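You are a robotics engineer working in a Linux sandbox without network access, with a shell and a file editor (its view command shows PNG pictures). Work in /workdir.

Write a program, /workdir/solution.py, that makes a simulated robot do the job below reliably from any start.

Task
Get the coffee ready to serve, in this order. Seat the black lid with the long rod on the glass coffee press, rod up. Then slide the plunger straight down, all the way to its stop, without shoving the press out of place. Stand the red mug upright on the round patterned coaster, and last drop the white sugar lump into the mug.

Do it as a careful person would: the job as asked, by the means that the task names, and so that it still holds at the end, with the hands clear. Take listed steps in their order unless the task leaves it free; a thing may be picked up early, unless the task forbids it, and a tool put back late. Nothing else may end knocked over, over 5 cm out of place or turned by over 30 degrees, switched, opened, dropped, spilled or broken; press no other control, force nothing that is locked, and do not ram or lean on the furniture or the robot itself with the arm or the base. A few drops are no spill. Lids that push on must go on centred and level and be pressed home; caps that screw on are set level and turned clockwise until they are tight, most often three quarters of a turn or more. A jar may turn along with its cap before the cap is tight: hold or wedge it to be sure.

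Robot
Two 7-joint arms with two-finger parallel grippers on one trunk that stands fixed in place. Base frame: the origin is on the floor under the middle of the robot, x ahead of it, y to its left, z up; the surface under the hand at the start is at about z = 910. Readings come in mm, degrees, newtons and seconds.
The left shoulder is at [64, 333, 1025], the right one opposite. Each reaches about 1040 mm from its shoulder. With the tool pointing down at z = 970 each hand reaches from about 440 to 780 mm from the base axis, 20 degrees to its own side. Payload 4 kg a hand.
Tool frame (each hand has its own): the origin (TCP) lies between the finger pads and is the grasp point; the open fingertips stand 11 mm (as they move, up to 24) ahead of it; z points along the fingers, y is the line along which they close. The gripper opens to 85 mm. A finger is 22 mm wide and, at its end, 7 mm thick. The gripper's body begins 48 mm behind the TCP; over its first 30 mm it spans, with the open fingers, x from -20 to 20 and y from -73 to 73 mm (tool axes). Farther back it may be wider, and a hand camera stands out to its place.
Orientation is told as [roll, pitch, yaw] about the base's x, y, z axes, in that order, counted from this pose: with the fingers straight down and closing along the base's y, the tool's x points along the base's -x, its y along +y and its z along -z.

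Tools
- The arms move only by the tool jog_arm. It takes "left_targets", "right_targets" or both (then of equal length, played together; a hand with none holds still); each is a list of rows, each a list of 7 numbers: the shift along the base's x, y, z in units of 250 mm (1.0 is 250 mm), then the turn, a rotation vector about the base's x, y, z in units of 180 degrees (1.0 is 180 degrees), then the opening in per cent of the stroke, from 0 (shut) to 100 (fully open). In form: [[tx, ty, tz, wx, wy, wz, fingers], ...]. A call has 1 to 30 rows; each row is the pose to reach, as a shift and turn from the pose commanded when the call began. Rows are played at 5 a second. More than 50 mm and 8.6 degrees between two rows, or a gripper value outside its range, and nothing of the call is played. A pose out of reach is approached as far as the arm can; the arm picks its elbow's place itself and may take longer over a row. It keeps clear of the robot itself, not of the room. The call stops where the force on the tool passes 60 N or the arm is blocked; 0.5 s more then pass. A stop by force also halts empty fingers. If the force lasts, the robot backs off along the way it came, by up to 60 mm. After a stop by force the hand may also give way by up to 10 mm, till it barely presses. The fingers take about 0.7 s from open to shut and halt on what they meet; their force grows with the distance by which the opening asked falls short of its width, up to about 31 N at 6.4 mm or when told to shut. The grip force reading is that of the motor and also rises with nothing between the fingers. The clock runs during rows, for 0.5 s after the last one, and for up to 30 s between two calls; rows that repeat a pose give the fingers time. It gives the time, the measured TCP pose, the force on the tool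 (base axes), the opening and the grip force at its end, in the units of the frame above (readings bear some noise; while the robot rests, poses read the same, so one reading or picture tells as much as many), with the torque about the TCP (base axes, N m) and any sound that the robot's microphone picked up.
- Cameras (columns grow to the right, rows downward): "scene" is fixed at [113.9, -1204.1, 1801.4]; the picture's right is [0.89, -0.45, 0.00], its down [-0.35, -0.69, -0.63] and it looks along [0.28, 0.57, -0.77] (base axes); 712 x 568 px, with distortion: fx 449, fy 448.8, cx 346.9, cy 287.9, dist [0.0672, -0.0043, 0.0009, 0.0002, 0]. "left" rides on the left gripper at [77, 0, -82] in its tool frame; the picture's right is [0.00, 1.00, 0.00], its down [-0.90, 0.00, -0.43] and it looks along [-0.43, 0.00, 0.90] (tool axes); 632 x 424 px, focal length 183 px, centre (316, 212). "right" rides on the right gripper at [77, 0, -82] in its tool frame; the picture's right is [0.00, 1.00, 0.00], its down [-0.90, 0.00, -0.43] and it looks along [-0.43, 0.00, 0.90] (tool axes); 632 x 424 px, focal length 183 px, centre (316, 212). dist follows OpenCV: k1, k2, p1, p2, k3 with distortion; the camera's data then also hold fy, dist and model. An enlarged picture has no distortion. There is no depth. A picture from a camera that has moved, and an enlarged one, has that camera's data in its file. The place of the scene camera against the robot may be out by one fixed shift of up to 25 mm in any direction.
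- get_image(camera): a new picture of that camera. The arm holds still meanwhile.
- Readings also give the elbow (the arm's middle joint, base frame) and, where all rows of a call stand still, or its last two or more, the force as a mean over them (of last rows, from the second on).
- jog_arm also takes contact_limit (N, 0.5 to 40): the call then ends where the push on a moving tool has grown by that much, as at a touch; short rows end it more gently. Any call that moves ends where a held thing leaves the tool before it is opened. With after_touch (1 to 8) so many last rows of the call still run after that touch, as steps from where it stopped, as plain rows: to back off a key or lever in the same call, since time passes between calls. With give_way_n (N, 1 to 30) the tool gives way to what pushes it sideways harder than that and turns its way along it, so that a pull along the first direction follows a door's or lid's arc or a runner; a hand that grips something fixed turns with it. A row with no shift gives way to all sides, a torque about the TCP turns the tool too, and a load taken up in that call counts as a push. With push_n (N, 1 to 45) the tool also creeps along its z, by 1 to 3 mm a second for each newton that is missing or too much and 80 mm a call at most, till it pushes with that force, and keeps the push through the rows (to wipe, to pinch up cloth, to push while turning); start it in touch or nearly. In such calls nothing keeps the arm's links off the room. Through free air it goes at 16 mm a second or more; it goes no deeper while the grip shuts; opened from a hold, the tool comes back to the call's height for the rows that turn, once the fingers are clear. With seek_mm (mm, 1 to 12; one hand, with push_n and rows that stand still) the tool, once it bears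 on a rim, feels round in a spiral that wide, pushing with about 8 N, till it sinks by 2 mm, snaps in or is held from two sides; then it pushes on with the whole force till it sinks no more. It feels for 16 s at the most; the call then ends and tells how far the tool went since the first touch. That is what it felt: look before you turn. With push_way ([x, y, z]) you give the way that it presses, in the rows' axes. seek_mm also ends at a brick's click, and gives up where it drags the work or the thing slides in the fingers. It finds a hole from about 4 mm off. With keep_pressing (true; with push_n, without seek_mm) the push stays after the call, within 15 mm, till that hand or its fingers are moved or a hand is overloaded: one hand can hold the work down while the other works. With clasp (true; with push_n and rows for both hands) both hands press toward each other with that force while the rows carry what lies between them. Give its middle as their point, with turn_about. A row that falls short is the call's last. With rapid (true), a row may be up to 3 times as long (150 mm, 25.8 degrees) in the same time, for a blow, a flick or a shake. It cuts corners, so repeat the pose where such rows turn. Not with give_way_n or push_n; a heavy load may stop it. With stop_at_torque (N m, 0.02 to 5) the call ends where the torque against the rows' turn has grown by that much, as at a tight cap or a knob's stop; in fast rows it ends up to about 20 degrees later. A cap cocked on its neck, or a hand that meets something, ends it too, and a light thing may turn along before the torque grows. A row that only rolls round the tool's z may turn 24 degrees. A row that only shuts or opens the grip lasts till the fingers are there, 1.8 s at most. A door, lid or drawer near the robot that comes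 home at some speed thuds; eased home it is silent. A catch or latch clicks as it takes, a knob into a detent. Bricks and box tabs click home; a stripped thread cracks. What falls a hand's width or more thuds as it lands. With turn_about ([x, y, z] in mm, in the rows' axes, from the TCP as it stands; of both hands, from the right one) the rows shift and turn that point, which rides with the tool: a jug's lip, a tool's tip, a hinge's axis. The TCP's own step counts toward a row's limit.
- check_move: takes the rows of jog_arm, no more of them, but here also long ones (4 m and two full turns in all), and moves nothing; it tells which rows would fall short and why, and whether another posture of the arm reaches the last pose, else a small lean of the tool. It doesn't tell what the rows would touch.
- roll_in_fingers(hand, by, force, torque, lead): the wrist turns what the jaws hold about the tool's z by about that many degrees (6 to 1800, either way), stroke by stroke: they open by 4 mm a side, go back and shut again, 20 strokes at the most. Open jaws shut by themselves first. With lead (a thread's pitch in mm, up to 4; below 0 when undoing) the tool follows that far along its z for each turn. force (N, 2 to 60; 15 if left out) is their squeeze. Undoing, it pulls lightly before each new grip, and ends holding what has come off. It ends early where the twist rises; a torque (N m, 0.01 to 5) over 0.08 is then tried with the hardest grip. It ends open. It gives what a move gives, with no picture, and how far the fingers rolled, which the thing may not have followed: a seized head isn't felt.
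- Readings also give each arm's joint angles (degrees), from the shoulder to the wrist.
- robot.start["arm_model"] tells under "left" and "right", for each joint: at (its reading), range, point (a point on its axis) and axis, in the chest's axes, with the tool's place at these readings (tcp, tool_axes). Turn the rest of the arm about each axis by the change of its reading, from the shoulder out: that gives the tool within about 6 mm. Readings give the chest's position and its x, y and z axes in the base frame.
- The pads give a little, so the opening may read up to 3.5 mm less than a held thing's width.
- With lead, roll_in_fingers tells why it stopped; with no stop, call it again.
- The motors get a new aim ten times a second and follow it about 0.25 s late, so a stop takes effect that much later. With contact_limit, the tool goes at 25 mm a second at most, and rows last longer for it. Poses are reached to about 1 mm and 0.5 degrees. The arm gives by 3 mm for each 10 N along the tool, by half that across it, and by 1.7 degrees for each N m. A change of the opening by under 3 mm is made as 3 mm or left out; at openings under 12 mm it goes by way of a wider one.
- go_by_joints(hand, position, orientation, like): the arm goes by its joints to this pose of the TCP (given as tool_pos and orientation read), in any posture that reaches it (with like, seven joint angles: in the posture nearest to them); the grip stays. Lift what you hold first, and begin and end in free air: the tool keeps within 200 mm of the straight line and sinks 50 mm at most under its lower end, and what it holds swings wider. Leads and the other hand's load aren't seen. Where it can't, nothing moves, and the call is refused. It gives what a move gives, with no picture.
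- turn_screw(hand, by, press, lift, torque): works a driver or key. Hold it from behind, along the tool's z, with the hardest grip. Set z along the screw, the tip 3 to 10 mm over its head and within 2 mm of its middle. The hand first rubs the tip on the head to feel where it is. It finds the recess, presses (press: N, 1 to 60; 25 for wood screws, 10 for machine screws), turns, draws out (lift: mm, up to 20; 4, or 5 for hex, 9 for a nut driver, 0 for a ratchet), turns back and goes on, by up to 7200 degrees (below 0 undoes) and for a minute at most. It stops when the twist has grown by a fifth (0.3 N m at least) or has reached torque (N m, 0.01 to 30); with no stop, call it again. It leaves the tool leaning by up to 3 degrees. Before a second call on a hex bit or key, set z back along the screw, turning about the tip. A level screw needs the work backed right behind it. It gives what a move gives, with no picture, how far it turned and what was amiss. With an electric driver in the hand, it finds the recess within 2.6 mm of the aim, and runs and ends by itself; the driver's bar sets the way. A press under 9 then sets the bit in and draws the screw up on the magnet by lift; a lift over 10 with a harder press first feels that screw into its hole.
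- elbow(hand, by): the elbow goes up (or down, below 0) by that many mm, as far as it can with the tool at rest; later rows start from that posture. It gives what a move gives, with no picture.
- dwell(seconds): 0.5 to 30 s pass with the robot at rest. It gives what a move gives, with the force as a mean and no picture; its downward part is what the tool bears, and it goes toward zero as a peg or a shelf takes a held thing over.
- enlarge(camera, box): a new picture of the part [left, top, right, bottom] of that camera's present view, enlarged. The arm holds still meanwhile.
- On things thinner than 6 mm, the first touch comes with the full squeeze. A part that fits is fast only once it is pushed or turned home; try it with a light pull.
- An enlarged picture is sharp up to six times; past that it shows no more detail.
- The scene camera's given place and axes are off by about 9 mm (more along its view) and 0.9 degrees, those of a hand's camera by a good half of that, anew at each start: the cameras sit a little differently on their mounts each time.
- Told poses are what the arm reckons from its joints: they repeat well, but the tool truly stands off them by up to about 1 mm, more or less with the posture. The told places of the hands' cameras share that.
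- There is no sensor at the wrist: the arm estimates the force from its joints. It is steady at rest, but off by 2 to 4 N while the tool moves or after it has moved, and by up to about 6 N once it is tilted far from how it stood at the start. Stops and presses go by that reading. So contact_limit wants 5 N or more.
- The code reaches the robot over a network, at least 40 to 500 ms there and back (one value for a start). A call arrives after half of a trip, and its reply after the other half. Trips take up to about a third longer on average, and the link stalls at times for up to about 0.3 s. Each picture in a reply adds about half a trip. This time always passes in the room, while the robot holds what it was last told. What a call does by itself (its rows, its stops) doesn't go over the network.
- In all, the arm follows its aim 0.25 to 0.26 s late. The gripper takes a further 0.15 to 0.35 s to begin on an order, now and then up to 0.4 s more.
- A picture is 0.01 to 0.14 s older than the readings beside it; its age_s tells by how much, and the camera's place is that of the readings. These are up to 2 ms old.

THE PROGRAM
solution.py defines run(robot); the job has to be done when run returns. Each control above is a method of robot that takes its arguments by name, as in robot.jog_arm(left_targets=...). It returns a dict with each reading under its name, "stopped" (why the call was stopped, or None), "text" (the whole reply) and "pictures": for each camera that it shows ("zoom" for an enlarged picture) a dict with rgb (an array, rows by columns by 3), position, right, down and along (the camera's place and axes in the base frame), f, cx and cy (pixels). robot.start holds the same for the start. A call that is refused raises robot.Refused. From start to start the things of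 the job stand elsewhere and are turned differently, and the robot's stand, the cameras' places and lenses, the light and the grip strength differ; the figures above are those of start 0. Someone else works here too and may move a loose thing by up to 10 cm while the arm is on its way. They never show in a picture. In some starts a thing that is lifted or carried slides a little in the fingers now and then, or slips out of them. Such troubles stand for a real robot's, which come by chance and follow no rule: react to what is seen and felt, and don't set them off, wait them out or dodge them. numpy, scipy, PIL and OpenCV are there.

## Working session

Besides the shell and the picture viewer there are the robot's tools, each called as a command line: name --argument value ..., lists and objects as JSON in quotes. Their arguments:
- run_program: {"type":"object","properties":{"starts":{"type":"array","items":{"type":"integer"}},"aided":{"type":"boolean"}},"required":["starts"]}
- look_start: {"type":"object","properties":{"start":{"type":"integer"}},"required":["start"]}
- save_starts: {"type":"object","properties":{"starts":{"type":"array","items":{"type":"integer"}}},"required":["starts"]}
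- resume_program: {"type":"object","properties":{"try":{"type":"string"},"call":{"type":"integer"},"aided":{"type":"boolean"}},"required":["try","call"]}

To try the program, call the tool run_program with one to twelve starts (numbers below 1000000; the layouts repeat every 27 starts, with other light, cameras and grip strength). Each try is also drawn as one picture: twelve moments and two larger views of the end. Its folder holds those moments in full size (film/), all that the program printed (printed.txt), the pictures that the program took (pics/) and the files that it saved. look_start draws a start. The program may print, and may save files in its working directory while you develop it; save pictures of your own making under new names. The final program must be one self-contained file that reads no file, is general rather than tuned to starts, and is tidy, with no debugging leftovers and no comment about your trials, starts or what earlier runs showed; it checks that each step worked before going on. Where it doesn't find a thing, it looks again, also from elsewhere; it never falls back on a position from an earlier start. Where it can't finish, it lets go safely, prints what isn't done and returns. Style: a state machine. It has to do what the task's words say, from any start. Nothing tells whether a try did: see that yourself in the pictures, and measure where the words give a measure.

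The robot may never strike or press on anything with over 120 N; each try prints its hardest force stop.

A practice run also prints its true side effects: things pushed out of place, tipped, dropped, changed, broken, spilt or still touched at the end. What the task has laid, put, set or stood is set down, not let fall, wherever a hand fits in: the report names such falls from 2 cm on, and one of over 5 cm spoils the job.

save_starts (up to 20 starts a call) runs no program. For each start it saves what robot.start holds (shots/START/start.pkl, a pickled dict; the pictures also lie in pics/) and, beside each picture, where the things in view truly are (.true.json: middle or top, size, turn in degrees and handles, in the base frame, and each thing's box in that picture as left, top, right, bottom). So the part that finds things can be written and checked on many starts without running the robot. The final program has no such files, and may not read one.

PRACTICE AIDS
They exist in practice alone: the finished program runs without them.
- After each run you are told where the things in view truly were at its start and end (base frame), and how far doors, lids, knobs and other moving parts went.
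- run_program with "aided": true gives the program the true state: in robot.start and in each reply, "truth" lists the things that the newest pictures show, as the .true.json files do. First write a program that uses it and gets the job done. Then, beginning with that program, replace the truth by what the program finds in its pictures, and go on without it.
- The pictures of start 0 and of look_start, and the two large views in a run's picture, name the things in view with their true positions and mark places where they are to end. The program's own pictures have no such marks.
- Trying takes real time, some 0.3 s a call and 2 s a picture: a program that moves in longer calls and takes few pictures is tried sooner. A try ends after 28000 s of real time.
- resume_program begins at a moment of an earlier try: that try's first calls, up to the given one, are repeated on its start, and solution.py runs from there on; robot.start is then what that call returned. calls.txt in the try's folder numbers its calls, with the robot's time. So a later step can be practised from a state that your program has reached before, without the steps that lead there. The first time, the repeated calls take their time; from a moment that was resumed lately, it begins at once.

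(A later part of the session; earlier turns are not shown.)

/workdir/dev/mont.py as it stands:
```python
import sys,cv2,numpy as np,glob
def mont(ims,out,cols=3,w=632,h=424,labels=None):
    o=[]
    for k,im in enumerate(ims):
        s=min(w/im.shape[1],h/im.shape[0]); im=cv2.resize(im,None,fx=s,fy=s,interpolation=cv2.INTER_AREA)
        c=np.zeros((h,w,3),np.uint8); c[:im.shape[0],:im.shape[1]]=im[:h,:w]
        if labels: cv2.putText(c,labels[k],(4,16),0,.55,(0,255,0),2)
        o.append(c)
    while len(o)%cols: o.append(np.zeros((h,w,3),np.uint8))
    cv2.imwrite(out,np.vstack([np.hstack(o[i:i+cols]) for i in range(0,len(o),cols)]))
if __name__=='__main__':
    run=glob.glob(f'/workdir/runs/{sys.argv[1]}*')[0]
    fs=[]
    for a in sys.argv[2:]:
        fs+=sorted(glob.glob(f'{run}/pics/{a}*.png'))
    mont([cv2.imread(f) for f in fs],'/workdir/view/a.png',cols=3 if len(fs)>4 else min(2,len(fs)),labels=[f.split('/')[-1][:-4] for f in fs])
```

```bash
cd /workdir && cat src/p3.py src/p4.py
```

```text
# ------------------------------------------------------------------ finding things
# A *_score function rates every cell of a grid from 0 to 1 as the place of that thing.

def darkness(view):
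    return ramp(view.light, 0.55, 0.35) * ramp(view.red, 0.4, 0.25)


def mug_colour(view):
    return ramp(view.red, 0.1, 0.25) * ramp(view.yellow - 0.45 * view.red, 0.06, 0.0)


def over_views(scores):
    """Mean over the views that show a cell, a little lower where few of them do."""
    return np.nansum(scores, 0) / (np.isfinite(scores).sum(0) + 0.05 * len(scores))


def bare_in_any(views, grid, z=COUNTER):
    return np.max([np.nan_to_num(view.plan(view.bare, grid, z)) for view in views], 0)


def lid_score(views, grid):
    z, scores = COUNTER + LID_BRIM, []
    for view in views:
        dark = view.plan(darkness(view), grid, z)
        halo = grid.ring_mean(view.plan(view.bare, grid, z), 58, 68)
        scores.append(ramp(grid.ring_mean(dark, 0, 45), 0.5, 0.95) * ramp(halo, 0.2, 0.7)
                      * ramp(grid.ring_mean(dark, 56, 72), 0.55, 0.2))
    return over_views(scores)


def press_score(views, grid):
    """The glass looks different from every side, but it always hides a round patch."""
    bare = bare_in_any(views, grid)
    grey = over_views([grid.ring_mean(view.plan(ramp(view.red, 0.25, 0.12), grid, z), 0, 36)
                       for view in views for z in (COUNTER + 15, COUNTER + 60)])
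    low = grid.ring_mean(bare_in_any(views, grid, COUNTER + 120), 0, 44)
    hugged = grid.ring_mean(bare, 53, 59) - 3 * grid.ring_mean(bare, 0, 46)
    return ramp(hugged, 0.1, 0.7) * ramp(grey, 0.5, 0.8) * ramp(low, 0.4, 0.1)


def mug_score(views, grid):
    z, scores = COUNTER + MUG_HEIGHT, []
    for view in views:
        red = cv2.dilate(mug_colour(view), np.ones((3, 3)))
        pale = ramp(view.red, 0.25, 0.12) * ramp(view.light, 0.12, 0.25)
        rim = grid.ring_mean(view.plan(red, grid, z), 36, 42)
        inside = grid.ring_mean(view.plan(pale, grid, z), 0, 32)
        halo = grid.ring_mean(view.plan(view.bare, grid, z), 50, 80)
        scores.append(ramp(rim, 0.3, 0.9) * ramp(inside, 0.6, 0.95) * ramp(halo, 0.02, 0.25))
    return over_views(scores)


def coaster_score(views, grid):
    """A flower: a pink heart within orange petals within a pale border."""
    z, scores = COUNTER + COASTER_HEIGHT, []
    for view in views:
        red, yellow = view.plan(view.red, grid, z), view.plan(view.yellow, grid, z)
        heart = grid.ring_mean(red - yellow, 0, 9) - grid.ring_mean(red - yellow, 16, 25)
        petals = grid.ring_mean(red + yellow, 14, 25) - grid.ring_mean(red + yellow, 38, 44)
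        halo = grid.ring_mean(view.plan(view.bare, grid, z), 56, 68)
        scores.append(ramp(heart, 0.02, 0.2) * ramp(petals, 0.05, 0.3) * ramp(halo, 0.1, 0.6))
    return over_views(scores)


def sugar_score(views, grid):
    """A small pale spot within its own shade."""
    z, scores = COUNTER + SUGAR_HEIGHT, []
    for view in views:
        light = view.plan(np.log(view.light + 0.05), grid, z)
        spot = grid.ring_mean(light, 0, 7) - grid.ring_mean(light, 10, 14)
        other = np.maximum(darkness(view), ramp(np.abs(view.red) + np.abs(view.yellow), 0.1, 0.2))
        clean = ramp(grid.ring_mean(view.plan(other, grid, z), 0, 16), 0.15, 0.04)
        scores.append(ramp(spot, 0.0, 0.15) * clean)
    return over_views(scores) * ramp(grid.ring_mean(bare_in_any(views, grid), 16, 26), 0.5, 0.8)


def peaks(score, grid, least, count=3):
    """The best places of a score map, best first and well apart."""
    score, places = np.nan_to_num(score), []
    while len(places) < count and score.max() >= least:
        near = grid.distance(grid.xy[np.unravel_index(score.argmax(), score.shape)])
        top = (near < 15) & (score > 0.9 * score.max())
        places.append(grid.xy[top].mean(0))
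        score = np.where(near < 60, 0, score)
    return places


Circle = namedtuple("Circle", "centre support")


def fit_circle(view, image, centre, radius, reach, rise=0.08, any_height=False):
    """Fit a level circle across which `image` rises outward, within `reach` mm of a guess.

    Its height is kept as guessed unless `any_height` asks for it from the apparent size.
    The support is the share of the circle's unhidden part that lies on such an edge.
    """
    spokes = unit(np.arange(0.0, 360.0, 3.0))
    image = np.where(view.covered, np.nan, image).astype(np.float32)
    guess = np.array(centre, float)
    free = [1, 1, any_height]

    def outline(shift):
        uv = view.project(guess + shift * free + radius * spokes)
        outward = view.project(guess + shift * free + (radius + 1) * spokes) - uv
        scale = np.linalg.norm(outward, axis=1)
        return uv, outward / scale[:, None], scale

    def gaps(shift):
        uv, normals, scale = outline(shift)
        return ((found - uv) * normals).sum(1) / scale * (size > rise)

    shift = np.zeros(3)
    for width in (reach, reach / 2, 1.5, 1.0):
        uv, normals, scale = outline(shift)
        found, size = rising_edges(image, uv, normals, max(1.5, round(width * np.median(scale))))
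        shift = least_squares(lambda s: np.r_[gaps(s), s / 100], shift,
                              loss="cauchy", f_scale=max(0.3, width / 5)).x
    seen = np.isfinite(sample(image, uv[None])[0]).sum()
    on_edge = ((size > rise) & (np.abs(gaps(shift)) < 1.0)).sum()
    return Circle(guess + shift * free, on_edge / max(seen, 0.4 * len(spokes)))


def handle_bearing(views, mug):
    """The way that the handle points from the mug's axis."""
    bearings = np.arange(-180.0, 180.0, 2.0)
    loop = np.array([[52, 74], [60, 73], [68, 68], [73, 58], [74, 48], [73, 38], [68, 26]])
    points = at_height(mug, COUNTER) + unit(bearings)[:, None] * loop[:, :1] + UP * loop[:, 1:]
    aside = 13 * unit(bearings + 90)[:, None]
    scores = []
    for view in views:
        red = np.where(view.covered, np.nan, mug_colour(view)).astype(np.float32)
        on, left, right = (sample(red, view.project(points + k * aside)) for k in (0, 1, -1))
        scores.append(np.nan_to_num(on - (left + right) / 2).mean(1))
    score = ndimage.gaussian_filter1d(np.mean(scores, 0), 1.5, mode="wrap")
    return bearings[score.argmax()], score.max()


Square = namedtuple("Square", "centre bearing contrast")


def fit_square(view, place, z, reach):
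    """The sugar lump's top: the square whose weakest sides still show the clearest edges."""
    grid = Grid(place, reach + 14, 0.5)
    light = view.plan(np.log(view.light + 0.05), grid, z)
    light = np.where(np.isfinite(light), light, np.median(np.log(view.light + 0.05)))
    stamp = Grid((0, 0), 13, 0.5).xy
    best = Square(None, 0.0, 0.0)
    for angle in np.arange(0.0, 90.0, 4.0):
        sides = []
        for side in angle + np.arange(4) * 90:
            out, along = stamp @ unit(side)[:2] - SUGAR_WIDTH / 2, stamp @ unit(side + 90)[:2]
            kernel = -out * np.exp(-(out / 0.8) ** 2) * ramp(np.abs(along), 7, 6)
            kernel = np.where(kernel > 0, kernel / kernel.clip(0).sum(),
                              kernel / (-kernel).clip(0).sum())
            sides.append(np.abs(cv2.filter2D(light, -1, kernel)))
        score = np.sqrt(np.sqrt(np.prod(sides, 0))) * (grid.distance(place) < reach)
        if score.max() > best.contrast:
            cell = np.unravel_index(score.argmax(), score.shape)
            best = Square(at_height(grid.xy[cell], z), angle, score.max())
    return best


# ------------------------------------------------------------------ free space

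Post = namedtuple("Post", "place radius top")


class Room:
    """How high the clutter may stand in each cell, from where bare counter was seen past it."""

    LEVELS = COUNTER + np.arange(0.0, 461.0, 10.0)

    def __init__(self, shoulder, start_places):
        self.grid = Grid(shoulder, 1150, 10)
        self.shoulder, self.start_places = shoulder, np.array(start_places)[:, :2]
        self.heights = np.full(self.grid.xy.shape[:2], np.inf)
        self.edge = None
        self.open_air = np.zeros(self.heights.shape, bool)
        self.field = None

    def carve(self, view):
        for z in self.LEVELS[self.LEVELS < view.pose()[0][2] - 60]:
            free = view.plan(view.bare, self.grid, z) > 0.5
            self.heights[free] = np.minimum(self.heights[free], z)
        self.field = None

    def clear(self, place, radius):
        """Take a thing of the job off the map; such things are kept as posts instead."""
        self.heights[self.grid.distance(place) < radius] = COUNTER
        self.field = None

    def find_edge(self):
        """Mark the air before the counter's front edge, and beside it where the arms began."""
        labels, count = ndimage.label(self.heights == COUNTER)
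        if not count:
            raise Setback("the counter is not in view")
        top = self.grid.xy[labels == np.bincount(labels[labels > 0]).argmax()]
        corners = cv2.approxPolyDP(cv2.convexHull(np.float32(top)), 15, True)[:, 0].astype(float)
        edges = []
        for a, b in zip(corners, np.roll(corners, -1, 0)):
            along = unit(bearing(b - a))[:2]
            inward = np.array([-along[1], along[0]])
            inward *= np.sign((top.mean(0) - a) @ inward)
            edges.append((apart(a, b) * (a @ inward > 0), a, along, inward))
        _, a, along, inward = max(edges, key=lambda edge: edge[0])
        along *= np.sign((top.mean(0) - self.shoulder[:2]) @ along)
        depth = (self.grid.xy - a) @ inward
        beside = self.grid.xy @ along < (top @ along).min() + 30
        beside &= depth < ((self.start_places - a) @ inward).max() + 90
        self.open_air = (depth < 20) | beside
        begin = max((top @ along).min() + 130, self.shoulder[:2] @ along)
        self.edge = a + (begin - a @ along) * along, along, inward
        self.field = None

    def on_counter(self, grid):
        """Which cells of a grid lie behind the counter's front edge and within reach."""
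        begin, _, inward = self.edge
        return ((grid.xy - begin) @ inward > -10) & (grid.distance(self.shoulder) < 1070)

    def spots(self, round_):
        """Places along the counter to look down on; other ones in each round."""
        begin, along, inward = self.edge
        steps = np.array([0, 230, 460]) + (0, 110, 40)[round_ % 3]
        return begin + np.outer(steps, along) + (150, 230, 70)[round_ % 3] * inward

    def gaps(self, points, posts):
        """Distance from each point to the clutter and the posts; the counter does not count."""
        if self.field is None:
            heights = np.where(self.open_air, COUNTER, self.heights)
            solid = heights[..., None] > np.maximum(self.LEVELS, COUNTER + 25)
            self.field = np.float32(ndimage.distance_transform_edt(~solid) * self.grid.cell)
        cells = (points - at_height(self.grid.corner, COUNTER)) / self.grid.cell
        gaps = ndimage.map_coordinates(self.field, np.moveaxis(cells, -1, 0), order=1,
                                       mode="nearest")
        for place, radius, top in posts:
            aside = np.linalg.norm(points[..., :2] - place[:2], axis=-1) - radius
            gaps = np.minimum(gaps, np.hypot(aside.clip(0), (points[..., 2] - top).clip(0)))
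        return gaps


# ------------------------------------------------------------------ the arm

def hand_balls(opening):
    """Balls [x, y, z, radius] in the tool frame that cover the gripper, camera and wrist."""
    half = opening / 2
    paired = [[0, half + 4, 8, 13], [0, half + 8, -14, 15], [0, 0.55 * half + 30, -42, 21],
              [0, 0.2 * half + 44, -66, 21], [0, 22, -105, 42], [45, 18, -140, 38]]
    single = [[0, 0, -78, 32], [77, 0, -82, 26], [-45, 0, -110, 18],
              [0, 0, -155, 50], [0, 0, -205, 50], [0, 0, -255, 50]]
    return np.concatenate([paired, np.array(paired) * [1, -1, 1, 1], single])


def roll_bend_roll(axes, first_small):
    """Angles about z, y and z that give these axes, with one of the two rolls within 90."""
    first, last = bearing(axes[..., :, 2]), 180 - bearing(axes[..., 2, :])
    bend = np.degrees(np.arccos(axes[..., 2, 2].clip(-1, 1)))
    flip = np.abs(wrap(first if first_small else last)) > 90
    return wrap(first + 180 * flip), np.where(flip, -bend, bend), wrap(last + 180 * flip)


class Arm:
    """One arm: its readings, its least twisted posture for a pose, and its moves."""

    SWIVELS = np.radians(np.arange(-48.0, 49.0, 4.0))[:, None]

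    def __init__(self, robot, side):
        self.robot, self.side = robot, side
        self.sign = 1 if side == "left" else -1
        self.shoulder = np.array(robot.start["chest position"]) + [64, 333 * self.sign, 0]
        self.reply = robot.start
        self.asked = STROKE

    def reading(self, name):
        return np.array(self.reply[f"{self.side}_{name}"], float)

    @property
    def place(self):
        return self.reading("tool_pos")

    @property
    def axes(self):
        angles = self.reading("orientation")
        return Rotation.from_euler("xyz", angles, degrees=True).as_matrix() @ FINGERS_DOWN

    @property
    def pose(self):
        x, y, z = self.axes.T
        return pose_of(self.place, bearing(np.cross(UP, y)), np.degrees(np.arctan2(x[2], -z[2])))

    @property
    def opening(self):
        return float(self.reading("grip_width"))

    def outward(self, place):
        return bearing(np.asarray(place)[..., :2] - self.shoulder[:2])

    def postures(self, poses):
        """Joint angles, elbows, wrists and a measure of strain (infinite if out of reach)."""
        axes = tool_axes(poses[:, 3], poses[:, 4])
        wrist = poses[:, :3] - HAND * axes[..., 2]
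        span = (wrist - self.shoulder)[:, None]
        length = np.linalg.norm(span, axis=-1, keepdims=True)
        line, aside = span / length, unit(bearing(span) + 90)
        bulge = np.cos(self.SWIVELS) * np.cross(line, aside) + np.sin(self.SWIVELS) * aside
        along = (UPPER_ARM ** 2 + length ** 2 - FOREARM ** 2) / (2 * length)
        elbow = along * line + np.sqrt((UPPER_ARM ** 2 - along ** 2).clip(1)) * bulge
        hinge = np.cross(bulge, line)
        upper, fore = (np.stack([np.cross(hinge, z), hinge, z], -1)
                       for z in (elbow / UPPER_ARM, (span - elbow) / FOREARM))
        j1, j2, j3 = roll_bend_roll(upper, first_small=False)
        j4 = np.degrees(np.arccos((upper[..., 2] * fore[..., 2]).sum(-1).clip(-1, 1)))
        j5, j6, j7 = roll_bend_roll(fore.swapaxes(-1, -2) @ (axes[:, None] * [-1, -1, 1]), True)
        best = np.arange(len(poses)), (j3 ** 2 + j5 ** 2).argmin(1)
        s = self.sign
        joints = np.stack([-s * j1, j2, s * j3, j4, s * j5, j6, s * j7], -1)[best]

        length = length.ravel()
        ahead = (span[:, 0] * unit(self.outward(poses))).sum(1)
        strain = (length - 690).clip(0) + (290 - length).clip(0) + (130 - ahead).clip(0) / 2
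        strain += (np.abs(joints[:, 5]) - 100).clip(0) + (joints[:, [2, 4]] ** 2).sum(1) / 300
        strain[(length > 727) | (length < 258) | (ahead < 60) | (np.abs(joints[:, 5]) > 112)] = np.inf
        return joints, self.shoulder + elbow[best], wrist, strain

    def jog(self, place, axes, step=25.0, rests=1, **guard):
        """Move along a straight line, easing in and out. Returns why it stopped, if it did."""
        while True:
            shift = place - self.place
            spin = Rotation.from_matrix(axes @ self.axes.T).as_rotvec(degrees=True)
            needed = 1.6 * max(np.linalg.norm(shift) / step, np.linalg.norm(spin) / 7, 0.1)
            count = int(min(np.ceil(needed), 30 - rests))
            shares = (1 - np.cos(np.pi * np.arange(1, count + 1) / count)) / 2
            shares = np.append(shares, np.ones(rests)) * min(1.0, count / needed)
            rows = [[*(share * shift / 250), *(share * spin / 180), 100 * self.asked / STROKE]
                    for share in shares]
            self.reply = self.robot.jog_arm(**{f"{self.side}_targets": np.array(rows).tolist()},
                                            **guard)
            moved = np.linalg.norm(shift) - np.linalg.norm(place - self.place)
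            if self.reply["stopped"] or count >= needed or moved < 10:
                return self.reply["stopped"]

    def move(self, pose, **how):
        stopped = self.jog(pose[:3], tool_axes(pose[3], pose[4]), **how)
        if stopped:
            raise Setback(f"a move was stopped: {stopped}")

    def settle(self, pose):
        """Move to a pose and take out what is left of the error."""
        self.move(pose, step=12.0, rests=2)
        if np.linalg.norm(self.place - pose[:3]) > 0.8:
            self.move(pose, rests=2)

    def lower(self, pose, force):
        """Move slowly toward a pose, until the tool meets `force`; tells whether it did."""
        return bool(self.jog(pose[:3], tool_axes(pose[3], pose[4]), step=8.0, contact_limit=force))

    def grip(self, opening):
        self.asked = opening
        self.jog(self.place, self.axes, rests=4)
        return self.opening

    def arrange(self, pose):
        """Go to a nearby pose by the joints if the arm has drifted from its planned posture."""
        joints = self.postures(pose[None])[0][0]
        if np.abs(joints - self.reading("joint angles")).max() > 10:
            angles = Rotation.from_matrix(tool_axes(pose[3], pose[4]) @ FINGERS_DOWN.T)
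            self.reply = self.robot.go_by_joints(
                hand=self.side, position=pose[:3].tolist(), like=joints.tolist(),
                orientation=angles.as_euler("xyz", degrees=True).tolist())
            if self.reply["stopped"]:
                raise Setback(f"a move was stopped: {self.reply['stopped']}")


class Planner:
    """Rates poses and routes by the arm's strain and its distance from everything around."""

    def __init__(self, arm, room):
        self.arm, self.room = arm, room

    def rate(self, poses, posts, balls):
        """The cost of each pose, and the least gap that the arm and its load keep there."""
        _, elbow, wrist, strain = self.arm.postures(poses)
        axes = tool_axes(poses[:, 3], poses[:, 4])
        hand = poses[:, None, :3] + balls[:, :3] @ axes.swapaxes(1, 2)
        fore = np.linspace(wrist, elbow, 6, axis=1)
        upper = np.linspace(elbow, self.arm.shoulder, 8, axis=1)[:, 1:6]
        radii = np.r_[balls[:, 3], 50, 50, 50, 50, 55, 72, 65, 58, 55, 55, 55]
        gaps = self.room.gaps(np.concatenate([hand, fore, upper], 1), posts) - radii
        crowding = ((45 - gaps).clip(0) ** 2).sum(1) / 60 + 20 * (10 - gaps).clip(0).sum(1)
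        return strain + crowding, gaps.min(1)

    def choose(self, options, posts, balls):
        """The cheapest of (cost, poses) options with its whole cost; (inf, None) if none is safe."""
        if not options:
            return np.inf, None
        poses = np.array([poses for _, poses in options])
        cost, gap = (v.reshape(poses.shape[:2]) for v in self.rate(poses.reshape(-1, 5), posts, balls))
        total = np.where(gap.min(1) > 0, [own for own, _ in options] + cost.mean(1), np.inf)
        return (total.min(), poses[total.argmin()]) if np.isfinite(total.min()) else (np.inf, None)

    def route(self, start, goal, posts, balls):
        """Waypoints to the goal: straight, or raised and drawn in toward the shoulder."""
        start, goal = start.copy(), goal.copy()
        for pose in (start, goal):
            outward = self.arm.outward(pose)
            pose[3] = outward + wrap(pose[3] - outward)
        routes = [np.linspace(start, goal, 4)]
        for early, late, rise, pull in product((0, 0.3, 0.6), (0.7, 1), (0, 60, 130, 220),
                                               (0, 70, 140, 220)):
            vias = start + np.outer([early, late], goal - start)
            vias[:, 2] = max(start[2], goal[2]) + rise
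            vias[:, :3] -= pull * unit(self.arm.outward(vias))
            routes.append(np.array([start, *vias, goal]))
        routes = np.array(routes)
        poses = np.linspace(routes[:, :-1], routes[:, 1:], 12, axis=2)
        cost, gap = (v.reshape(poses.shape[:3]) for v in self.rate(poses.reshape(-1, 5), posts, balls))
        lengths = np.linalg.norm(np.diff(routes, axis=1) * [1, 1, 1, 2, 2], axis=2)
        total = ((40 + cost.clip(0, 1e6).mean(2)) * (lengths + 1)).sum(1)
        ends = min(0, gap[0, 0, 0], gap[0, -1, -1])
        total[gap.min((1, 2)) < ends - 8] = np.inf
        cost[:, 0, 0] = 0
        total[~np.isfinite(cost).all((1, 2))] = np.inf
        if not np.isfinite(total.min()):
            raise Setback("there is no clear way for the arm")
        return routes[total.argmin()] if total.argmin() else np.array([start, goal])
```

```bash
cd /workdir && cat src/p5.py
```

```text
# ------------------------------------------------------------------ the job

SEATED = COUNTER + PRESS_HEIGHT - LID_SKIRT      # height of the lid's base on the press
MUG_GRIP = 76.0                                  # height of the grip above the mug's base
SCORES = {"lid": (lid_score, 0.3), "press": (press_score, 0.3), "mug": (mug_score, 0.45),
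          "coaster": (coaster_score, 0.45), "sugar": (sugar_score, 0.2)}
TOPS = {"lid": 110.0, "press": 150.0, "mug": 90.0, "coaster": 50.0, "sugar": 30.0}

Load = namedtuple("Load", "name home width balls")


def fingertip(heading, tilt, opening):
    """From the TCP to the lowest edge of the fingertips."""
    return tool_axes(heading, tilt) @ [-11, 0, 24 - 13 * (opening / STROKE) ** 2.5]


class Job:
    """The states of the job; each does one step, checks it and returns the next state."""

    def __init__(self, robot):
        self.robot = robot
        self.mount = Mount()
        self.arm = self.room = self.planner = None
        self.views = []           # recent wide pictures from the hand
        self.leads = {}           # likely places of each thing, from the last survey
        self.places = {}          # measured places
        self.handle = 0.0         # bearing of the mug's handle
        self.sugar_faces = 0.0    # bearing of the lump's faces
        self.press_view = None    # the open press from above
        self.knob_top = None      # set once the lid is on the press
        self.load = None
        self.target = None        # the pose in which the load is to be let go
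        self.surveys = 0

    # ---- looking

    def view_of(self, picture):
        return View(picture, self.mount, (self.arm.place, self.arm.axes), self.arm.opening)

    def look(self, picture=None):
        picture = picture or self.robot.get_image(camera=self.arm.side)["pictures"][self.arm.side]
        if self.arm.opening > STROKE - 1 and not self.load:
            self.mount.calibrate(picture)
        view = self.view_of(picture)
        if not self.load and self.mount.quality > 0.5:
            self.room.carve(view)
        self.views.append(view)
        return view

    def zoom(self, view, point, radius):
        """An enlarged picture of what lies within `radius` mm of a point in a wide view."""
        size = np.array(view.light.shape[::-1])
        half = view.f * radius / np.linalg.norm(point - view.pose()[0])
        half = np.clip(half, size[1] / 12, size[1] / 2) * size / size[1]
        middle = np.clip(view.project(point), half, size - half)
        box = np.r_[middle - half, middle + half].round().astype(int).tolist()
        return self.view_of(self.robot.enlarge(camera=self.arm.side, box=box)["pictures"]["zoom"])

    def look_down(self, place, height):
        """Bring the camera as nearly over a place as is safe, at about this height, and look."""
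        self.arm.grip(STROKE) if self.arm.asked < STROKE else None
        options = []
        for back, swing, tilt, rise in product((0, 30, 60, 100, 150, 210, 280), range(-60, 61, 15),
                                               range(15, 66, 10), (0, 60, 120)):
            heading = self.arm.outward(place) + swing
            if -22 < np.degrees(np.arctan2(back, height + rise - COUNTER)) - (tilt - 25) < 25:
                camera = at_height(place, height + rise) - back * unit(heading)
                pose = pose_of(camera - tool_axes(heading, tilt) @ Mount.ORIGIN, heading, tilt)
                options.append((back / 2 + rise / 4 + abs(swing) / 5 + abs(tilt - 30) / 4, [pose]))
        self.travel(self.choose(options, "look from")[0])
        return self.look()

    def measure(self, name, view, guess):
        """Find a thing exactly in a view from above, up to 130 mm from the guess."""
        score, least = SCORES[name]
        grid = Grid(guess, 240, 2)
        scores = score([view], grid) * (grid.distance(guess) < 130)
        for place in peaks(scores, grid, least):
            place = getattr(self, "measure_" + name)(view, place)
            if place is not None:
                self.places[name] = at_height(place, COUNTER)
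                self.leads.pop(name, None)
                self.room.clear(place, {"lid": 66, "sugar": 25}.get(name, 58))
                return True
        return False

    def lid_brim(self, view, guess):
        """The middle of the lid's brim in space, from its place and size in an enlarged view."""
        close = self.zoom(view, guess, 80)
        fits = [fit_circle(close, close.light, guess + UP * dz, LID_RADIUS, 8, 0.12, True)
                for dz in (-15, 0, 15)]
        best = max(fits, key=lambda fit: fit.support)
        return best.centre if best.support > 0.5 else None

    def measure_lid(self, view, place):
        fit = fit_circle(view, view.light, at_height(place, COUNTER + LID_BRIM), LID_RADIUS, 8, 0.12)
        return fit.centre if fit.support > 0.55 else None

    def measure_press(self, view, place):
        rim = at_height(place, COUNTER + PRESS_HEIGHT)
        close = self.zoom(view, rim, 85)
        fits = [fit_circle(close, np.log(close.light + 0.5), rim + [dx, dy, 0], PRESS_RADIUS, 3, 0.03)
                for dx, dy in product(range(-16, 17, 4), repeat=2)]
        best = max(fits, key=lambda fit: fit.support)
        self.press_view = view
        return best.centre if best.support > 0.55 else None

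    def measure_mug(self, view, place):
        fit = fit_circle(view, view.red, at_height(place, COUNTER + MUG_HEIGHT), MUG_BORE, 5)
        if fit.support < 0.5:
            return None
        views = [v for v in self.views[-2:] if v is view or self.shows_mug(v, fit.centre)]
        self.handle, clarity = handle_bearing(views, fit.centre)
        if clarity < 0.15:
            return None
        self.room.clear(fit.centre + 62 * unit(self.handle), 30)
        return fit.centre

    @staticmethod
    def shows_mug(view, place):
        grid = Grid(place, 100, 2)
        return np.nanmax(mug_score([view], grid)[grid.distance(place) < 8]) > 0.5

    def measure_coaster(self, view, place):
        grid = Grid(place, 30, 0.5)
        pink = np.nan_to_num(view.plan(view.red - view.yellow, grid, COUNTER + COASTER_HEIGHT))
        for _ in range(6):
            heart = pink * (grid.distance(place) < 16)
            weight = (heart - 0.5 * heart.max()).clip(0) + 1e-9
            place = np.tensordot(weight, grid.xy) / weight.sum()
        return place

    def measure_sugar(self, view, place):
        top = at_height(place, COUNTER + SUGAR_HEIGHT)
        square = fit_square(self.zoom(view, top, 45), place, top[2], 12)
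        self.sugar_faces = square.bearing
        return square.centre if square.contrast > 0.08 else None

    def survey(self):
        """Look along the counter from several places and note where each thing may be."""
        first = len(self.views) if self.surveys else 0
        spots = self.room.spots(self.surveys)
        self.surveys += 1
        if apart(spots[-1], self.arm.place) < apart(spots[0], self.arm.place):
            spots = spots[::-1]
        for spot in spots:
            self.look_down(spot, COUNTER + 400)
            self.room.find_edge()
        grid = Grid(spots.mean(0), 690, 3)
        self.leads = {}
        for name, (score, least) in SCORES.items():
            scores = score(self.views[first:], grid) * self.room.on_counter(grid)
            self.leads[name] = peaks(scores, grid, least)

    def locate(self, name):
        """Go and look at a thing from above; search the counter anew if it is not there."""
        for _ in range(3):
            guesses = [self.places[name]] if name in self.places else []
            for guess in guesses + self.leads.get(name, []):
                if any(apart(guess, place) < 45 for other, place in self.places.items()
                       if other != name):
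                    continue
                if self.measure(name, self.look_down(guess, COUNTER + TOPS[name] + 200), guess):
                    return self.places[name]
            self.places.pop(name, None)
            self.survey()
        raise Setback(f"the {name} is not to be seen")

    # ---- moving

    def posts(self, *left_out):
        """The things of the job as upright cylinders for the arm to keep away from."""
        shapes = {"lid": [(52, 42), (14, KNOB_TOP)], "mug": [(42, MUG_HEIGHT + COASTER_HEIGHT)],
                  "press": [(50, PRESS_HEIGHT)]}
        if self.knob_top:
            shapes["press"] = [(52, PRESS_HEIGHT + 20), (14, self.knob_top - COUNTER)]
            del shapes["lid"]
        posts = []
        for name, parts in shapes.items():
            known = [self.places[name]] if name in self.places else self.leads.get(name, [])[:1]
            if known and name not in left_out and not (self.load and self.load.name == name):
                posts += [Post(known[0], radius, COUNTER + top) for radius, top in parts]
                if name == "mug" and name in self.places:
                    posts.append(Post(known[0] + 60 * unit(self.handle), 20, COUNTER + 85))
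        return posts

    def balls(self, opening=None):
        balls = hand_balls(self.arm.opening if opening is None else opening)
        return np.concatenate([balls, self.load.balls]) if self.load else balls

    def choose(self, options, purpose, *left_out, opening=None):
        _, poses = self.planner.choose(options, self.posts(*left_out), self.balls(opening))
        if poses is None:
            raise Setback(f"there is no safe pose to {purpose}")
        return poses

    def travel(self, goal, *left_out):
        """Go through free air, in short pieces so that the arm keeps its planned posture."""
        route = self.planner.route(self.arm.pose, goal, self.posts(*left_out), self.balls())
        for start, end in zip(route, route[1:]):
            pieces = int(np.ceil(np.linalg.norm((end - start) * [1, 1, 1, 5, 5]) / 200))
            for pose in np.linspace(start, end, pieces + 1)[1:]:
                self.arm.move(pose, step=22.0 if self.load else 36.0)
                self.feel_load()
                self.arm.arrange(pose)
        self.arm.settle(goal)
        self.feel_load()

    def feel_load(self):
        if self.load and self.arm.opening < 0.6 * self.load.width:
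            raise Setback(f"the {self.load.name} has slipped out of the fingers")

    def take(self, name, pose, width, balls, lift):
        """Lower the open fingers around a thing, shut them and lift it."""
        self.arm.move(raised(pose, min(self.arm.place[2] - pose[2], 40)))
        if self.arm.lower(pose, 8) and self.arm.place[2] > pose[2] + 3:
            raise Setback(f"the fingers met something on their way down to the {name}")
        self.arm.settle(pose)
        if not width - 4.5 < self.arm.grip(0) < width + 4:
            raise Setback(f"the fingers shut to {self.arm.opening:.0f} mm, not on the {name}")
        balls = np.array(balls, float).reshape(-1, 4)
        balls[:, :3] = (balls[:, :3] - self.arm.place) @ self.arm.axes
        self.load = Load(name, pose, width, balls)
        self.arm.move(raised(pose, lift), step=12.0, rests=2)
        self.feel_load()

    def let_go(self, rise=60.0):
        """Open the fingers clear of what they hold and draw them straight up."""
        if self.arm.asked < 1:
            self.arm.grip(min(STROKE, self.arm.opening + 25))
        self.load = None
        self.arm.move(raised(self.arm.pose, rise), step=15.0)

    def set_down(self, pose):
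        """Lower the load until it stands; returns how far above the expected pose that was."""
        for _ in range(3):
            if not self.arm.lower(raised(pose, -5), 7) or self.arm.place[2] < pose[2] + 3:
                break
        self.feel_load()
        return self.arm.place[2] - pose[2]

    def recover(self):
        """After a setback: put back what is held, open the fingers and rise."""
        if self.load and self.arm.opening > 0.6 * self.load.width:
            self.arm.move(raised(self.arm.pose, 30))
            self.travel(raised(self.load.home, 40))
            self.set_down(self.load.home)
        self.let_go()

    # ---- states

    def get_ready(self):
        """See on which side the things stand, and bring that side's hand over the counter."""
        grid = Grid(self.robot.start["chest position"], 1200, 4)
        scene, seen = self.robot.start["pictures"]["scene"], []
        for _ in range(3):
            views = [View(scene)]
            seen = [place for score in (mug_score, coaster_score) for place in
                    peaks(score(views, grid) * (grid.xy[..., 0] > 150), grid, 0.7, 1)]
            if seen:
                break
            scene = self.robot.get_image(camera="scene")["pictures"]["scene"]
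        if not seen:
            raise Setback("the scene camera shows neither the mug nor the coaster")
        sides = ["left", "right"] if seen[0][1] > 0 else ["right", "left"]
        arm, idle = (Arm(self.robot, side) for side in sides)
        self.arm, self.room = arm, Room(arm.shoulder, [arm.shoulder, arm.place, idle.place])
        self.planner = Planner(arm, self.room)
        self.look(self.robot.start["pictures"][arm.side])

        idle.jog(np.array([300, 200 * idle.sign, 1220]), idle.axes, step=45.0)
        outward = arm.outward(np.mean([p for p in seen if apart(p, seen[0]) < 700], 0))
        home = pose_of(at_height(arm.shoulder + 400 * unit(outward), COUNTER + 315), outward, 25)
        arm.jog(home[:3], turn(UP * (outward - arm.outward(arm.place))) @ arm.axes, step=40.0)
        arm.arrange(home)
        for tilt in (25, 45):
            arm.settle(pose_of(home[:3], outward, tilt))
            self.look()
        for view in self.views:
            self.room.carve(view)
        self.room.find_edge()
        self.survey()
        return self.pick_lid

    def plan_carry(self, pairs, *left_out):
        """Choose a grip and a release of the same tilt from (tilt's cost, grips, releases)."""
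        plans = []
        for cost, grips, releases, opening, width in pairs:
            posts = self.posts(*left_out)
            first, grip = self.planner.choose(grips, posts, hand_balls(opening))
            second, release = self.planner.choose(releases, posts, hand_balls(opening))
            plans.append((cost + first + second, grip, release))
        cost, grip, release = min(plans, key=lambda plan: plan[0])
        return (grip[0], release[0]) if np.isfinite(cost) else (None, None)

    def headings(self, place, z, tilt, rises, keep=lambda heading: True):
        """Options for the TCP over a place, turned either way from straight outward."""
        outward = self.arm.outward(place)
        return [(abs(swing) / 6, [pose_of(at_height(place, z + rise), outward + swing, tilt)
                                  for rise in rises])
                for swing in range(-80, 81, 5) if keep(outward + swing)]

    def pick_lid(self):
        self.knob_top = None
        self.locate("lid") if "lid" not in self.places else None
        for _ in range(3):
            guess = self.places.get("press")
            press = self.locate("press")
            if apart(self.press_view.pose()[0], press) < 20:
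                break
        for _ in range(4):
            lid = self.places["lid"]
            grip, self.target = self.plan_carry(
                [(abs(tilt - 30), self.headings(lid, COUNTER + KNOB_MIDDLE, tilt, (0, 70)),
                  self.headings(press, SEATED + KNOB_MIDDLE, tilt, (0, 35)), STROKE, KNOB_WIDTH)
                 for tilt in range(20, 56, 5)], "lid")
            if grip is None:
                raise Setback("there is no safe way to carry the lid to the press")
            self.travel(raised(grip, 70))
            if not self.measure("lid", self.look(), lid):
                self.locate("lid")
            elif apart(self.places["lid"], lid) < 10:
                break
        else:
            raise Setback("the lid does not stay in its place")
        grip[:2] = self.places["lid"][:2]
        self.arm.settle(raised(grip, 50))
        disc = [[*(self.places["lid"] + 28 * unit(a) + 25 * UP), 25] for a in range(0, 360, 60)]
        self.take("lid", grip, KNOB_WIDTH, disc, 35)
        return self.seat_lid

    def press_unmoved(self, view):
        """The lid hides the glass, but the dark handle beside it must be where it was."""
        press = self.places["press"]
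        grid = Grid(press, 104, 1)
        before, now = (v.plan(darkness(v), grid, COUNTER + 128) for v in (self.press_view, view))
        ring = np.isfinite(before + now) & (np.abs(grid.distance(press) - 86) < 17)
        before, now = (np.uint8(ring & (plan > 0.6)) for plan in (before, now))
        near_before, near_now = (cv2.dilate(m, np.ones((9, 9))) for m in (before, now))
        changed = (before > near_now).sum() + (now > near_before).sum()
        return changed < 60 + 0.25 * (before.sum() + now.sum())

    def seat_lid(self):
        press, hang = self.places["press"], (KNOB_MIDDLE - LID_BRIM) * UP
        seat = at_height(press, SEATED + LID_BRIM)
        self.travel(raised(self.target, 35))
        for nudge in ([0, 0, 0], *(2.5 * unit(np.arange(0, 360, 90)))):
            view = self.look()
            if not self.press_unmoved(view):
                raise Setback("the press no longer stands where it was measured")
            brim = self.lid_brim(view, self.arm.place - hang)
            if brim is None or apart(brim, self.arm.place) > 12:
                raise Setback("the lid does not hang straight in the fingers")
            pose = self.target.copy()
            pose[:3] = self.arm.place + seat + nudge - brim
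            self.arm.settle(raised(pose, 20))
            self.arm.lower(raised(pose, -2), 12)
            self.feel_load()
            brim = self.lid_brim(self.look(), seat)
            if brim is not None and brim[2] < seat[2] + 6 and apart(brim, seat) < 5:
                self.knob_top = SEATED + KNOB_TOP
                self.let_go(35)
                return self.plunge
            self.arm.settle(raised(self.target, 35))
            self.feel_load()
        raise Setback("the lid does not go into the glass")

    def plunge(self):
        """Push the knob straight down with the shut fingertips until it stops."""
        press = self.places["press"]
        brim = self.lid_brim(self.look(), at_height(press, SEATED + LID_BRIM))
        if brim is None or brim[2] > SEATED + LID_BRIM + 6:
            raise Setback("the lid does not sit on the press")
        heading, tilt = self.target[3:]
        stop = at_height(brim, SEATED + KNOB_TOP - PLUNGER_TRAVEL)
        pose = pose_of(stop - fingertip(heading, tilt, 0), heading, tilt)
        self.arm.settle(raised(pose, PLUNGER_TRAVEL + 14))
        self.arm.grip(0)
        self.arm.lower(raised(pose, 12), 30)
        for force in (20, 30, 40):
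            felt = self.arm.lower(raised(pose, -14), force)
            if felt and abs(self.arm.place[2] - pose[2]) < 6:
                break
        else:
            raise Setback("the plunger's stop was not felt where it should be")
        self.knob_top = stop[2]
        self.arm.move(raised(pose, 60), step=15.0)
        self.arm.grip(STROKE)
        del self.places["lid"]
        return self.pick_mug

    def pick_mug(self):
        coaster = self.locate("coaster")
        self.locate("mug")
        for _ in range(4):
            mug, handle = self.places["mug"], self.handle

            def clear_of_handle(tilt):
                behind = 135 + 0.4 * (tilt - 20) if tilt <= 60 else 181
                return lambda heading: not 50 < abs(wrap(handle - heading)) < behind

            grip, self.target = self.plan_carry(
                [(abs(tilt - 35) / 2,
                  self.headings(mug, COUNTER + MUG_GRIP, tilt, (0, 70), clear_of_handle(tilt)),
                  self.headings(coaster, COUNTER + COASTER_HEIGHT + MUG_GRIP, tilt, (0, 50)),
                  STROKE, 2 * MUG_RADIUS) for tilt in range(20, 77, 4)], "mug")
            if grip is None:
                raise Setback("there is no safe way to carry the mug to the coaster")
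            self.travel(raised(grip, 70))
            if not self.measure("mug", self.look(), mug):
                self.locate("mug")
            elif apart(self.places["mug"], mug) < 10 and abs(wrap(self.handle - handle)) < 10:
                break
        else:
            raise Setback("the mug does not stay in its place")
        mug = self.places["mug"]
        grip[:2] = mug[:2]
        self.arm.settle(raised(grip, 50))
        body = [[*(mug + 45 * UP), 48], [*(mug + 58 * unit(self.handle) + 48 * UP), 28]]
        self.take("mug", grip, 2 * MUG_RADIUS, body, 28)
        return self.place_mug

    def place_mug(self):
        self.travel(raised(self.target, 22))
        view = self.look()
        rim = fit_circle(view, view.red, self.arm.place + (MUG_HEIGHT - MUG_GRIP) * UP,
                         MUG_BORE, 8, any_height=True)
        pose = self.target.copy()
        if rim.support > 0.4:
            pose[:2] += (self.arm.place - rim.centre)[:2]
        self.arm.settle(raised(pose, 15))
        self.set_down(pose)
        self.places["mug"] = self.places["coaster"].copy()
        self.let_go(55)
        if not self.measure("mug", self.look(), self.places["mug"]):
            raise Setback("the mug is not seen upright on the coaster")
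        if apart(self.places["mug"], self.places["coaster"]) > 10:
            raise Setback("the mug stands off the middle of the coaster")
        return self.pick_sugar

    def pick_sugar(self):
        self.locate("sugar")
        for _ in range(4):
            sugar, options = self.places["sugar"], []
            outward = self.arm.outward(sugar)
            for quarter, skew, tilt in product(range(4), range(-15, 16, 5), range(5, 61, 5)):
                swing = wrap(self.sugar_faces + 90 * quarter + skew - outward)
                if abs(swing) <= 100:
                    pose = self.pinch(sugar, outward + swing, tilt)
                    options.append((abs(swing) / 8 + abs(skew) + abs(tilt - 15) / 2,
                                    [pose, raised(pose, 70)]))
            grip = self.choose(options, "pick up the sugar", opening=42)[0]
            self.arm.grip(42)
            self.travel(raised(grip, 70))
            if not self.measure("sugar", self.look(), sugar):
                self.locate("sugar")
            elif apart(self.places["sugar"], sugar) < 8:
                break
        else:
            raise Setback("the sugar does not stay in its place")
        grip = self.pinch(self.places["sugar"], *grip[3:])
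        self.arm.settle(raised(grip, 30))
        self.take("sugar", grip, SUGAR_WIDTH, [], 30)
        return self.drop_sugar

    @staticmethod
    def pinch(sugar, heading, tilt):
        """The pose in which the pads, just clear of the counter, cover most of the lump."""
        slope = np.tan(np.radians(tilt))
        ahead = (min(22 * np.cos(np.radians(tilt)), 8 / slope) - 8 * slope) / 2
        edge = sugar - ahead * unit(heading) + 2 * UP
        return pose_of(edge - fingertip(heading, tilt, SUGAR_WIDTH), heading, tilt)

    def drop_sugar(self):
        rim = COUNTER + COASTER_HEIGHT + MUG_HEIGHT
        for _ in range(3):
            mug, options = self.places["mug"], []
            for swing, tilt in product(range(-60, 61, 10), range(10, 71, 5)):
                heading = self.arm.outward(mug) + swing
                depth = 28 * np.cos(np.radians(tilt))
                edge = at_height(mug, rim - depth) + (tilt / 4 - 10) * unit(heading)
                pose = pose_of(edge - fingertip(heading, tilt, SUGAR_WIDTH), heading, tilt)
                options.append((abs(swing) / 6 + tilt / 2, [pose, raised(pose, depth + 40)]))
            inside, over = self.choose(options, "reach into the mug", "mug")
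            self.travel(over)
            if not self.measure("mug", self.look(), mug):
                raise Setback("the mug is not below the sugar")
            if apart(self.places["mug"], mug) < 5:
                break
        self.arm.lower(inside, 7)
        self.feel_load()
        self.arm.grip(SUGAR_WIDTH + 12)
        self.let_go(over[2] - inside[2])
        return self.check

    def check(self):
        view = self.look_down(self.places["mug"], COUNTER + 290)
        self.zoom(view, at_height(self.places["mug"], COUNTER + 30), 45)
        return None


def run(robot):
    job = Job(robot)
    state, setbacks = job.get_ready, 0
    again = {"seat_lid": "pick_lid", "place_mug": "pick_mug", "drop_sugar": "pick_sugar"}
    while state:
        try:
            state = state()
        except Setback as setback:
            print(f"{state.__name__}: {setback}")
            setbacks += 1
            try:
                job.recover()
            except Setback as e:
                print("recover", e)
            if setbacks > 3 or state.__name__ == "get_ready":
                print("Not done")
                return
            state = getattr(job, again.get(state.__name__, state.__name__))
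    print("Done")
```

```bash
cd /workdir && cat dev/harness.py dev/lib.py dev/build.sh; ls runs shots | head -80
```

```text
# ---- dev harness (not part of the final program)
import pickle as _pk, time as _tm, traceback as _tb
_run = run
def run(robot):
    L = open('log.txt', 'w'); REC = []; T = {}; J = [None]; now = [0]
    def log(*a): print(f'{now[0]:.0f}', *a, file=L, flush=True)
    np.set_printoptions(precision=1, suppress=True, linewidth=200)
    NM = {'cafetiere lid': ('lid', 0), 'cafetiere': ('press', 24.5), 'mug': ('mug', 19.5), 'coaster': ('coaster', 0), 'sugar lump': ('sugar', 0), 'cafetiere plunger': ('rod', 0)}
    def tr(r):
        for t in r.get('truth', []) or []:
            if t['name'] in NM:
                k, off = NM[t['name']]; p = np.array(t['centre']) - off * unit(float(t.get('yaw', 0)))
                if k in T and np.linalg.norm(p - T[k]) > 2 and not (J[0] and J[0].load and J[0].load.name in (k, 'lid')): log('TRUTH moved', k, T[k], '->', p)
                T[k] = p; T[k + '_yaw'] = t.get('yaw')
    tr(robot.start)
    class P:
        Refused = robot.Refused; start = robot.start
        def __getattr__(s, n):
            def f(**k):
                r = getattr(robot, n)(**k); tr(r); now[0] = r.get('time_s', now[0])
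                if J[0] and J[0].arm and n in ('jog_arm', 'go_by_joints'):
                    h = J[0].arm.side
                    log('   ', n[:3], np.array(r[h + '_tool_pos']), 'F', np.array(r[h + '_wrist_force']).round(), 'w', r[h + '_grip_width'], 'q', np.array(r[h + '_joint angles']).round().astype(int), k.get('contact_limit', ''), r['stopped'] or '', *[l for l in r['text'].split('\n') if 'sound' in l or 'heard' in l])
                return r
            return f
    def wrapm(cls, n, after):
        o = getattr(cls, n)
        def f(s, *a, **k):
            if cls is Job: J[0] = s
            if after is None: log('==', n)
            r = o(s, *a, **k)
            if after: after(s, r, *a)
            return r
        f.__name__ = n; setattr(cls, n, f)
    for n in 'get_ready pick_lid seat_lid plunge pick_mug place_mug pick_sugar drop_sugar check recover'.split(): wrapm(Job, n, None)
    def rec(s, v, pic):
        REC.append(dict(pic=dict(pic), tool=v.tool, w=s.arm.opening, T=dict(T), load=s.load and s.load.name, mount=s.mount.offset.copy(), t=now[0])); log('pic', len(REC) - 1, s.arm.pose, f'f{pic["f"]:.0f}', f'q{s.mount.quality:.2f}')
    wrapm(Job, 'view_of', rec)
    wrapm(Job, 'measure', lambda s, r, n, v, g: log('measure', n, r, s.places.get(n), 'err', (s.places[n] - T[n])[:2] if r and n in T else None))
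    wrapm(Job, 'survey', lambda s, r: log('leads', {k: [(p.round().tolist(), round(apart(p, T[k])) if k in T else None) for p in v] for k, v in s.leads.items()}))
    wrapm(Job, 'lid_brim', lambda s, r, v, g: log('brim', r, 'err', None if r is None or 'lid' not in T else r - T['lid'] + [0, 0, 3], 'lid-press', T['lid'] - T['press'] if 'press' in T and 'lid' in T else None))
    wrapm(Planner, 'route', lambda s, r, *a: log('route', *r))
    oi = Setback.__init__
    def si(s, *a): oi(s, *a); log('SETBACK', *a)
    Setback.__init__ = si
    try: _run(P())
    except Exception: log(_tb.format_exc()); print('CRASH', _tb.format_exc()[-300:])
    log('cpu', _tm.process_time())
    for r in REC: r['pic']['rgb'] = cv2.imencode('.png', r['pic']['rgb'])[1]
    _pk.dump(dict(rec=REC, side=J[0].arm and J[0].arm.side, room=J[0].room and (J[0].room.heights, J[0].room.open_air, J[0].room.grid.corner)), open('rec.pkl', 'wb'))
import sys,time,pickle,json,glob; sys.path.insert(0,'dev')
from mont import mont
for _f in sorted(glob.glob('/workdir/src/p*.py')): exec(compile(open(_f).read(),_f,'exec'))
np.set_printoptions(precision=2,suppress=True,linewidth=200)
def body(t,off): return np.array(t['centre'])-off*unit(t['yaw'])
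def posof(T):
    o={}
    for k,n,off in(('lid','cafetiere lid',0),('press','cafetiere',24.5),('mug','mug',19.5),('coaster','coaster',0),('sugar','sugar lump',0)):
        if T.get(n): o[k]=body(T[n],off); o[k+'_yaw']=T[n]['yaw']
    return o
def scenes(rng=range(40)):
    for s in rng:
        d=pickle.load(open(f'shots/{s}/start.pkl','rb'))
        T={t['name']:t for t in json.load(open(f'shots/{s}/pics/000_scene.true.json'))['things']}
        yield s,View(d['pictures']['scene']),posof(T)
def surveys(verbose=False):
    for r in sorted(glob.glob('runs/006_*')):
        d=pickle.load(open(r+'/rec.pkl','rb')); m=Mount(); V={}
        for c in d['rec']:
            if c['f']<200 and c['tag']!='shut':
                m.calibrate(c); q=m.quality
                if verbose and c['tag'] in('hub','press','coaster'): print(r,c['tag'],m.offset,round(q,2))
        for c in d['rec']: V[c['tag']]=View(c,m,(c['p'],c['R']),c['w'])
        yield r[9:],V,posof(d['T'])
def show(v):
    im=v.picture['rgb'][...,::-1].copy()
    im[v.bare>0]=im[v.bare>0]*[.7,1,.7]; im[v.covered]=im[v.covered]*.6+[90,0,0]
    return im
def ev(s,g,p,tol):
    d=g.distance(p); 
    if np.isnan(s[d<tol]).all(): t=np.nan
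    else: t=np.nanmax(s[d<tol])
    s=np.nan_to_num(s); f=np.where(d>70,s,0); i=np.unravel_index(f.argmax(),f.shape)
    return f"{t:.2f}/{f.max():.2f}"+(f"@{g.xy[i].astype(int).tolist()}".replace(' ','') if f.max()>.6*t else '')
def recs(run):
    d=pickle.load(open(glob.glob(f'runs/{run}*')[0]+'/rec.pkl','rb')); m=Mount()
    if d['rec']: m.offset=d['rec'][-1]['mount']; m.quality=1
    for r in d['rec']: r['pic']['rgb']=cv2.imdecode(r['pic']['rgb'],1)
    d['view']=lambda i:View(d['rec'][i]['pic'],m,d['rec'][i]['tool'],d['rec'][i]['w']); d['mount']=m
    return d
def roomimg(h,air,corner,T=None):
    x=np.where(np.isfinite(h),np.clip((h-910)/460,0,1),1); im=cv2.applyColorMap((x*255).astype('u1'),cv2.COLORMAP_JET); im[~np.isfinite(h)]=0; im[air]=im[air]//3+150
    im=cv2.resize(im,None,fx=4,fy=4,interpolation=0)
    for k in('lid','mug','press','coaster','sugar'):
        if T and k in T: p=((T[k][:2]-corner)/10*4+2).astype(int); cv2.circle(im,(p[1],p[0]),4 if k=='sugar' else 18,(255,255,255),1)
    im=im[400:]; im=im[:,:560] if corner[1]<-1150 else im[:,320:720]
    return np.ascontiguousarray(im[::-1,::-1])
#!/bin/bash
cd /workdir; cat src/p*.py > solution.py; for f in "$@"; do cat dev/$f.py >> solution.py; done; python3 -c "import ast;ast.parse(open('solution.py').read())" && wc -l solution.py
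runs:
003_start0
004_start0
005_start24
006_start1
006_start10
006_start11
006_start15
006_start19
006_start2
006_start25
006_start4
007_start0
007_start4
008_start0

shots:
0
1
10
11
12
13
14
15
16
17
18
19
2
20
21
22
23
24
25
26
27
28
29
3
30
31
32
33
34
35
36
37
38
39
4
5
6
7
8
9
```

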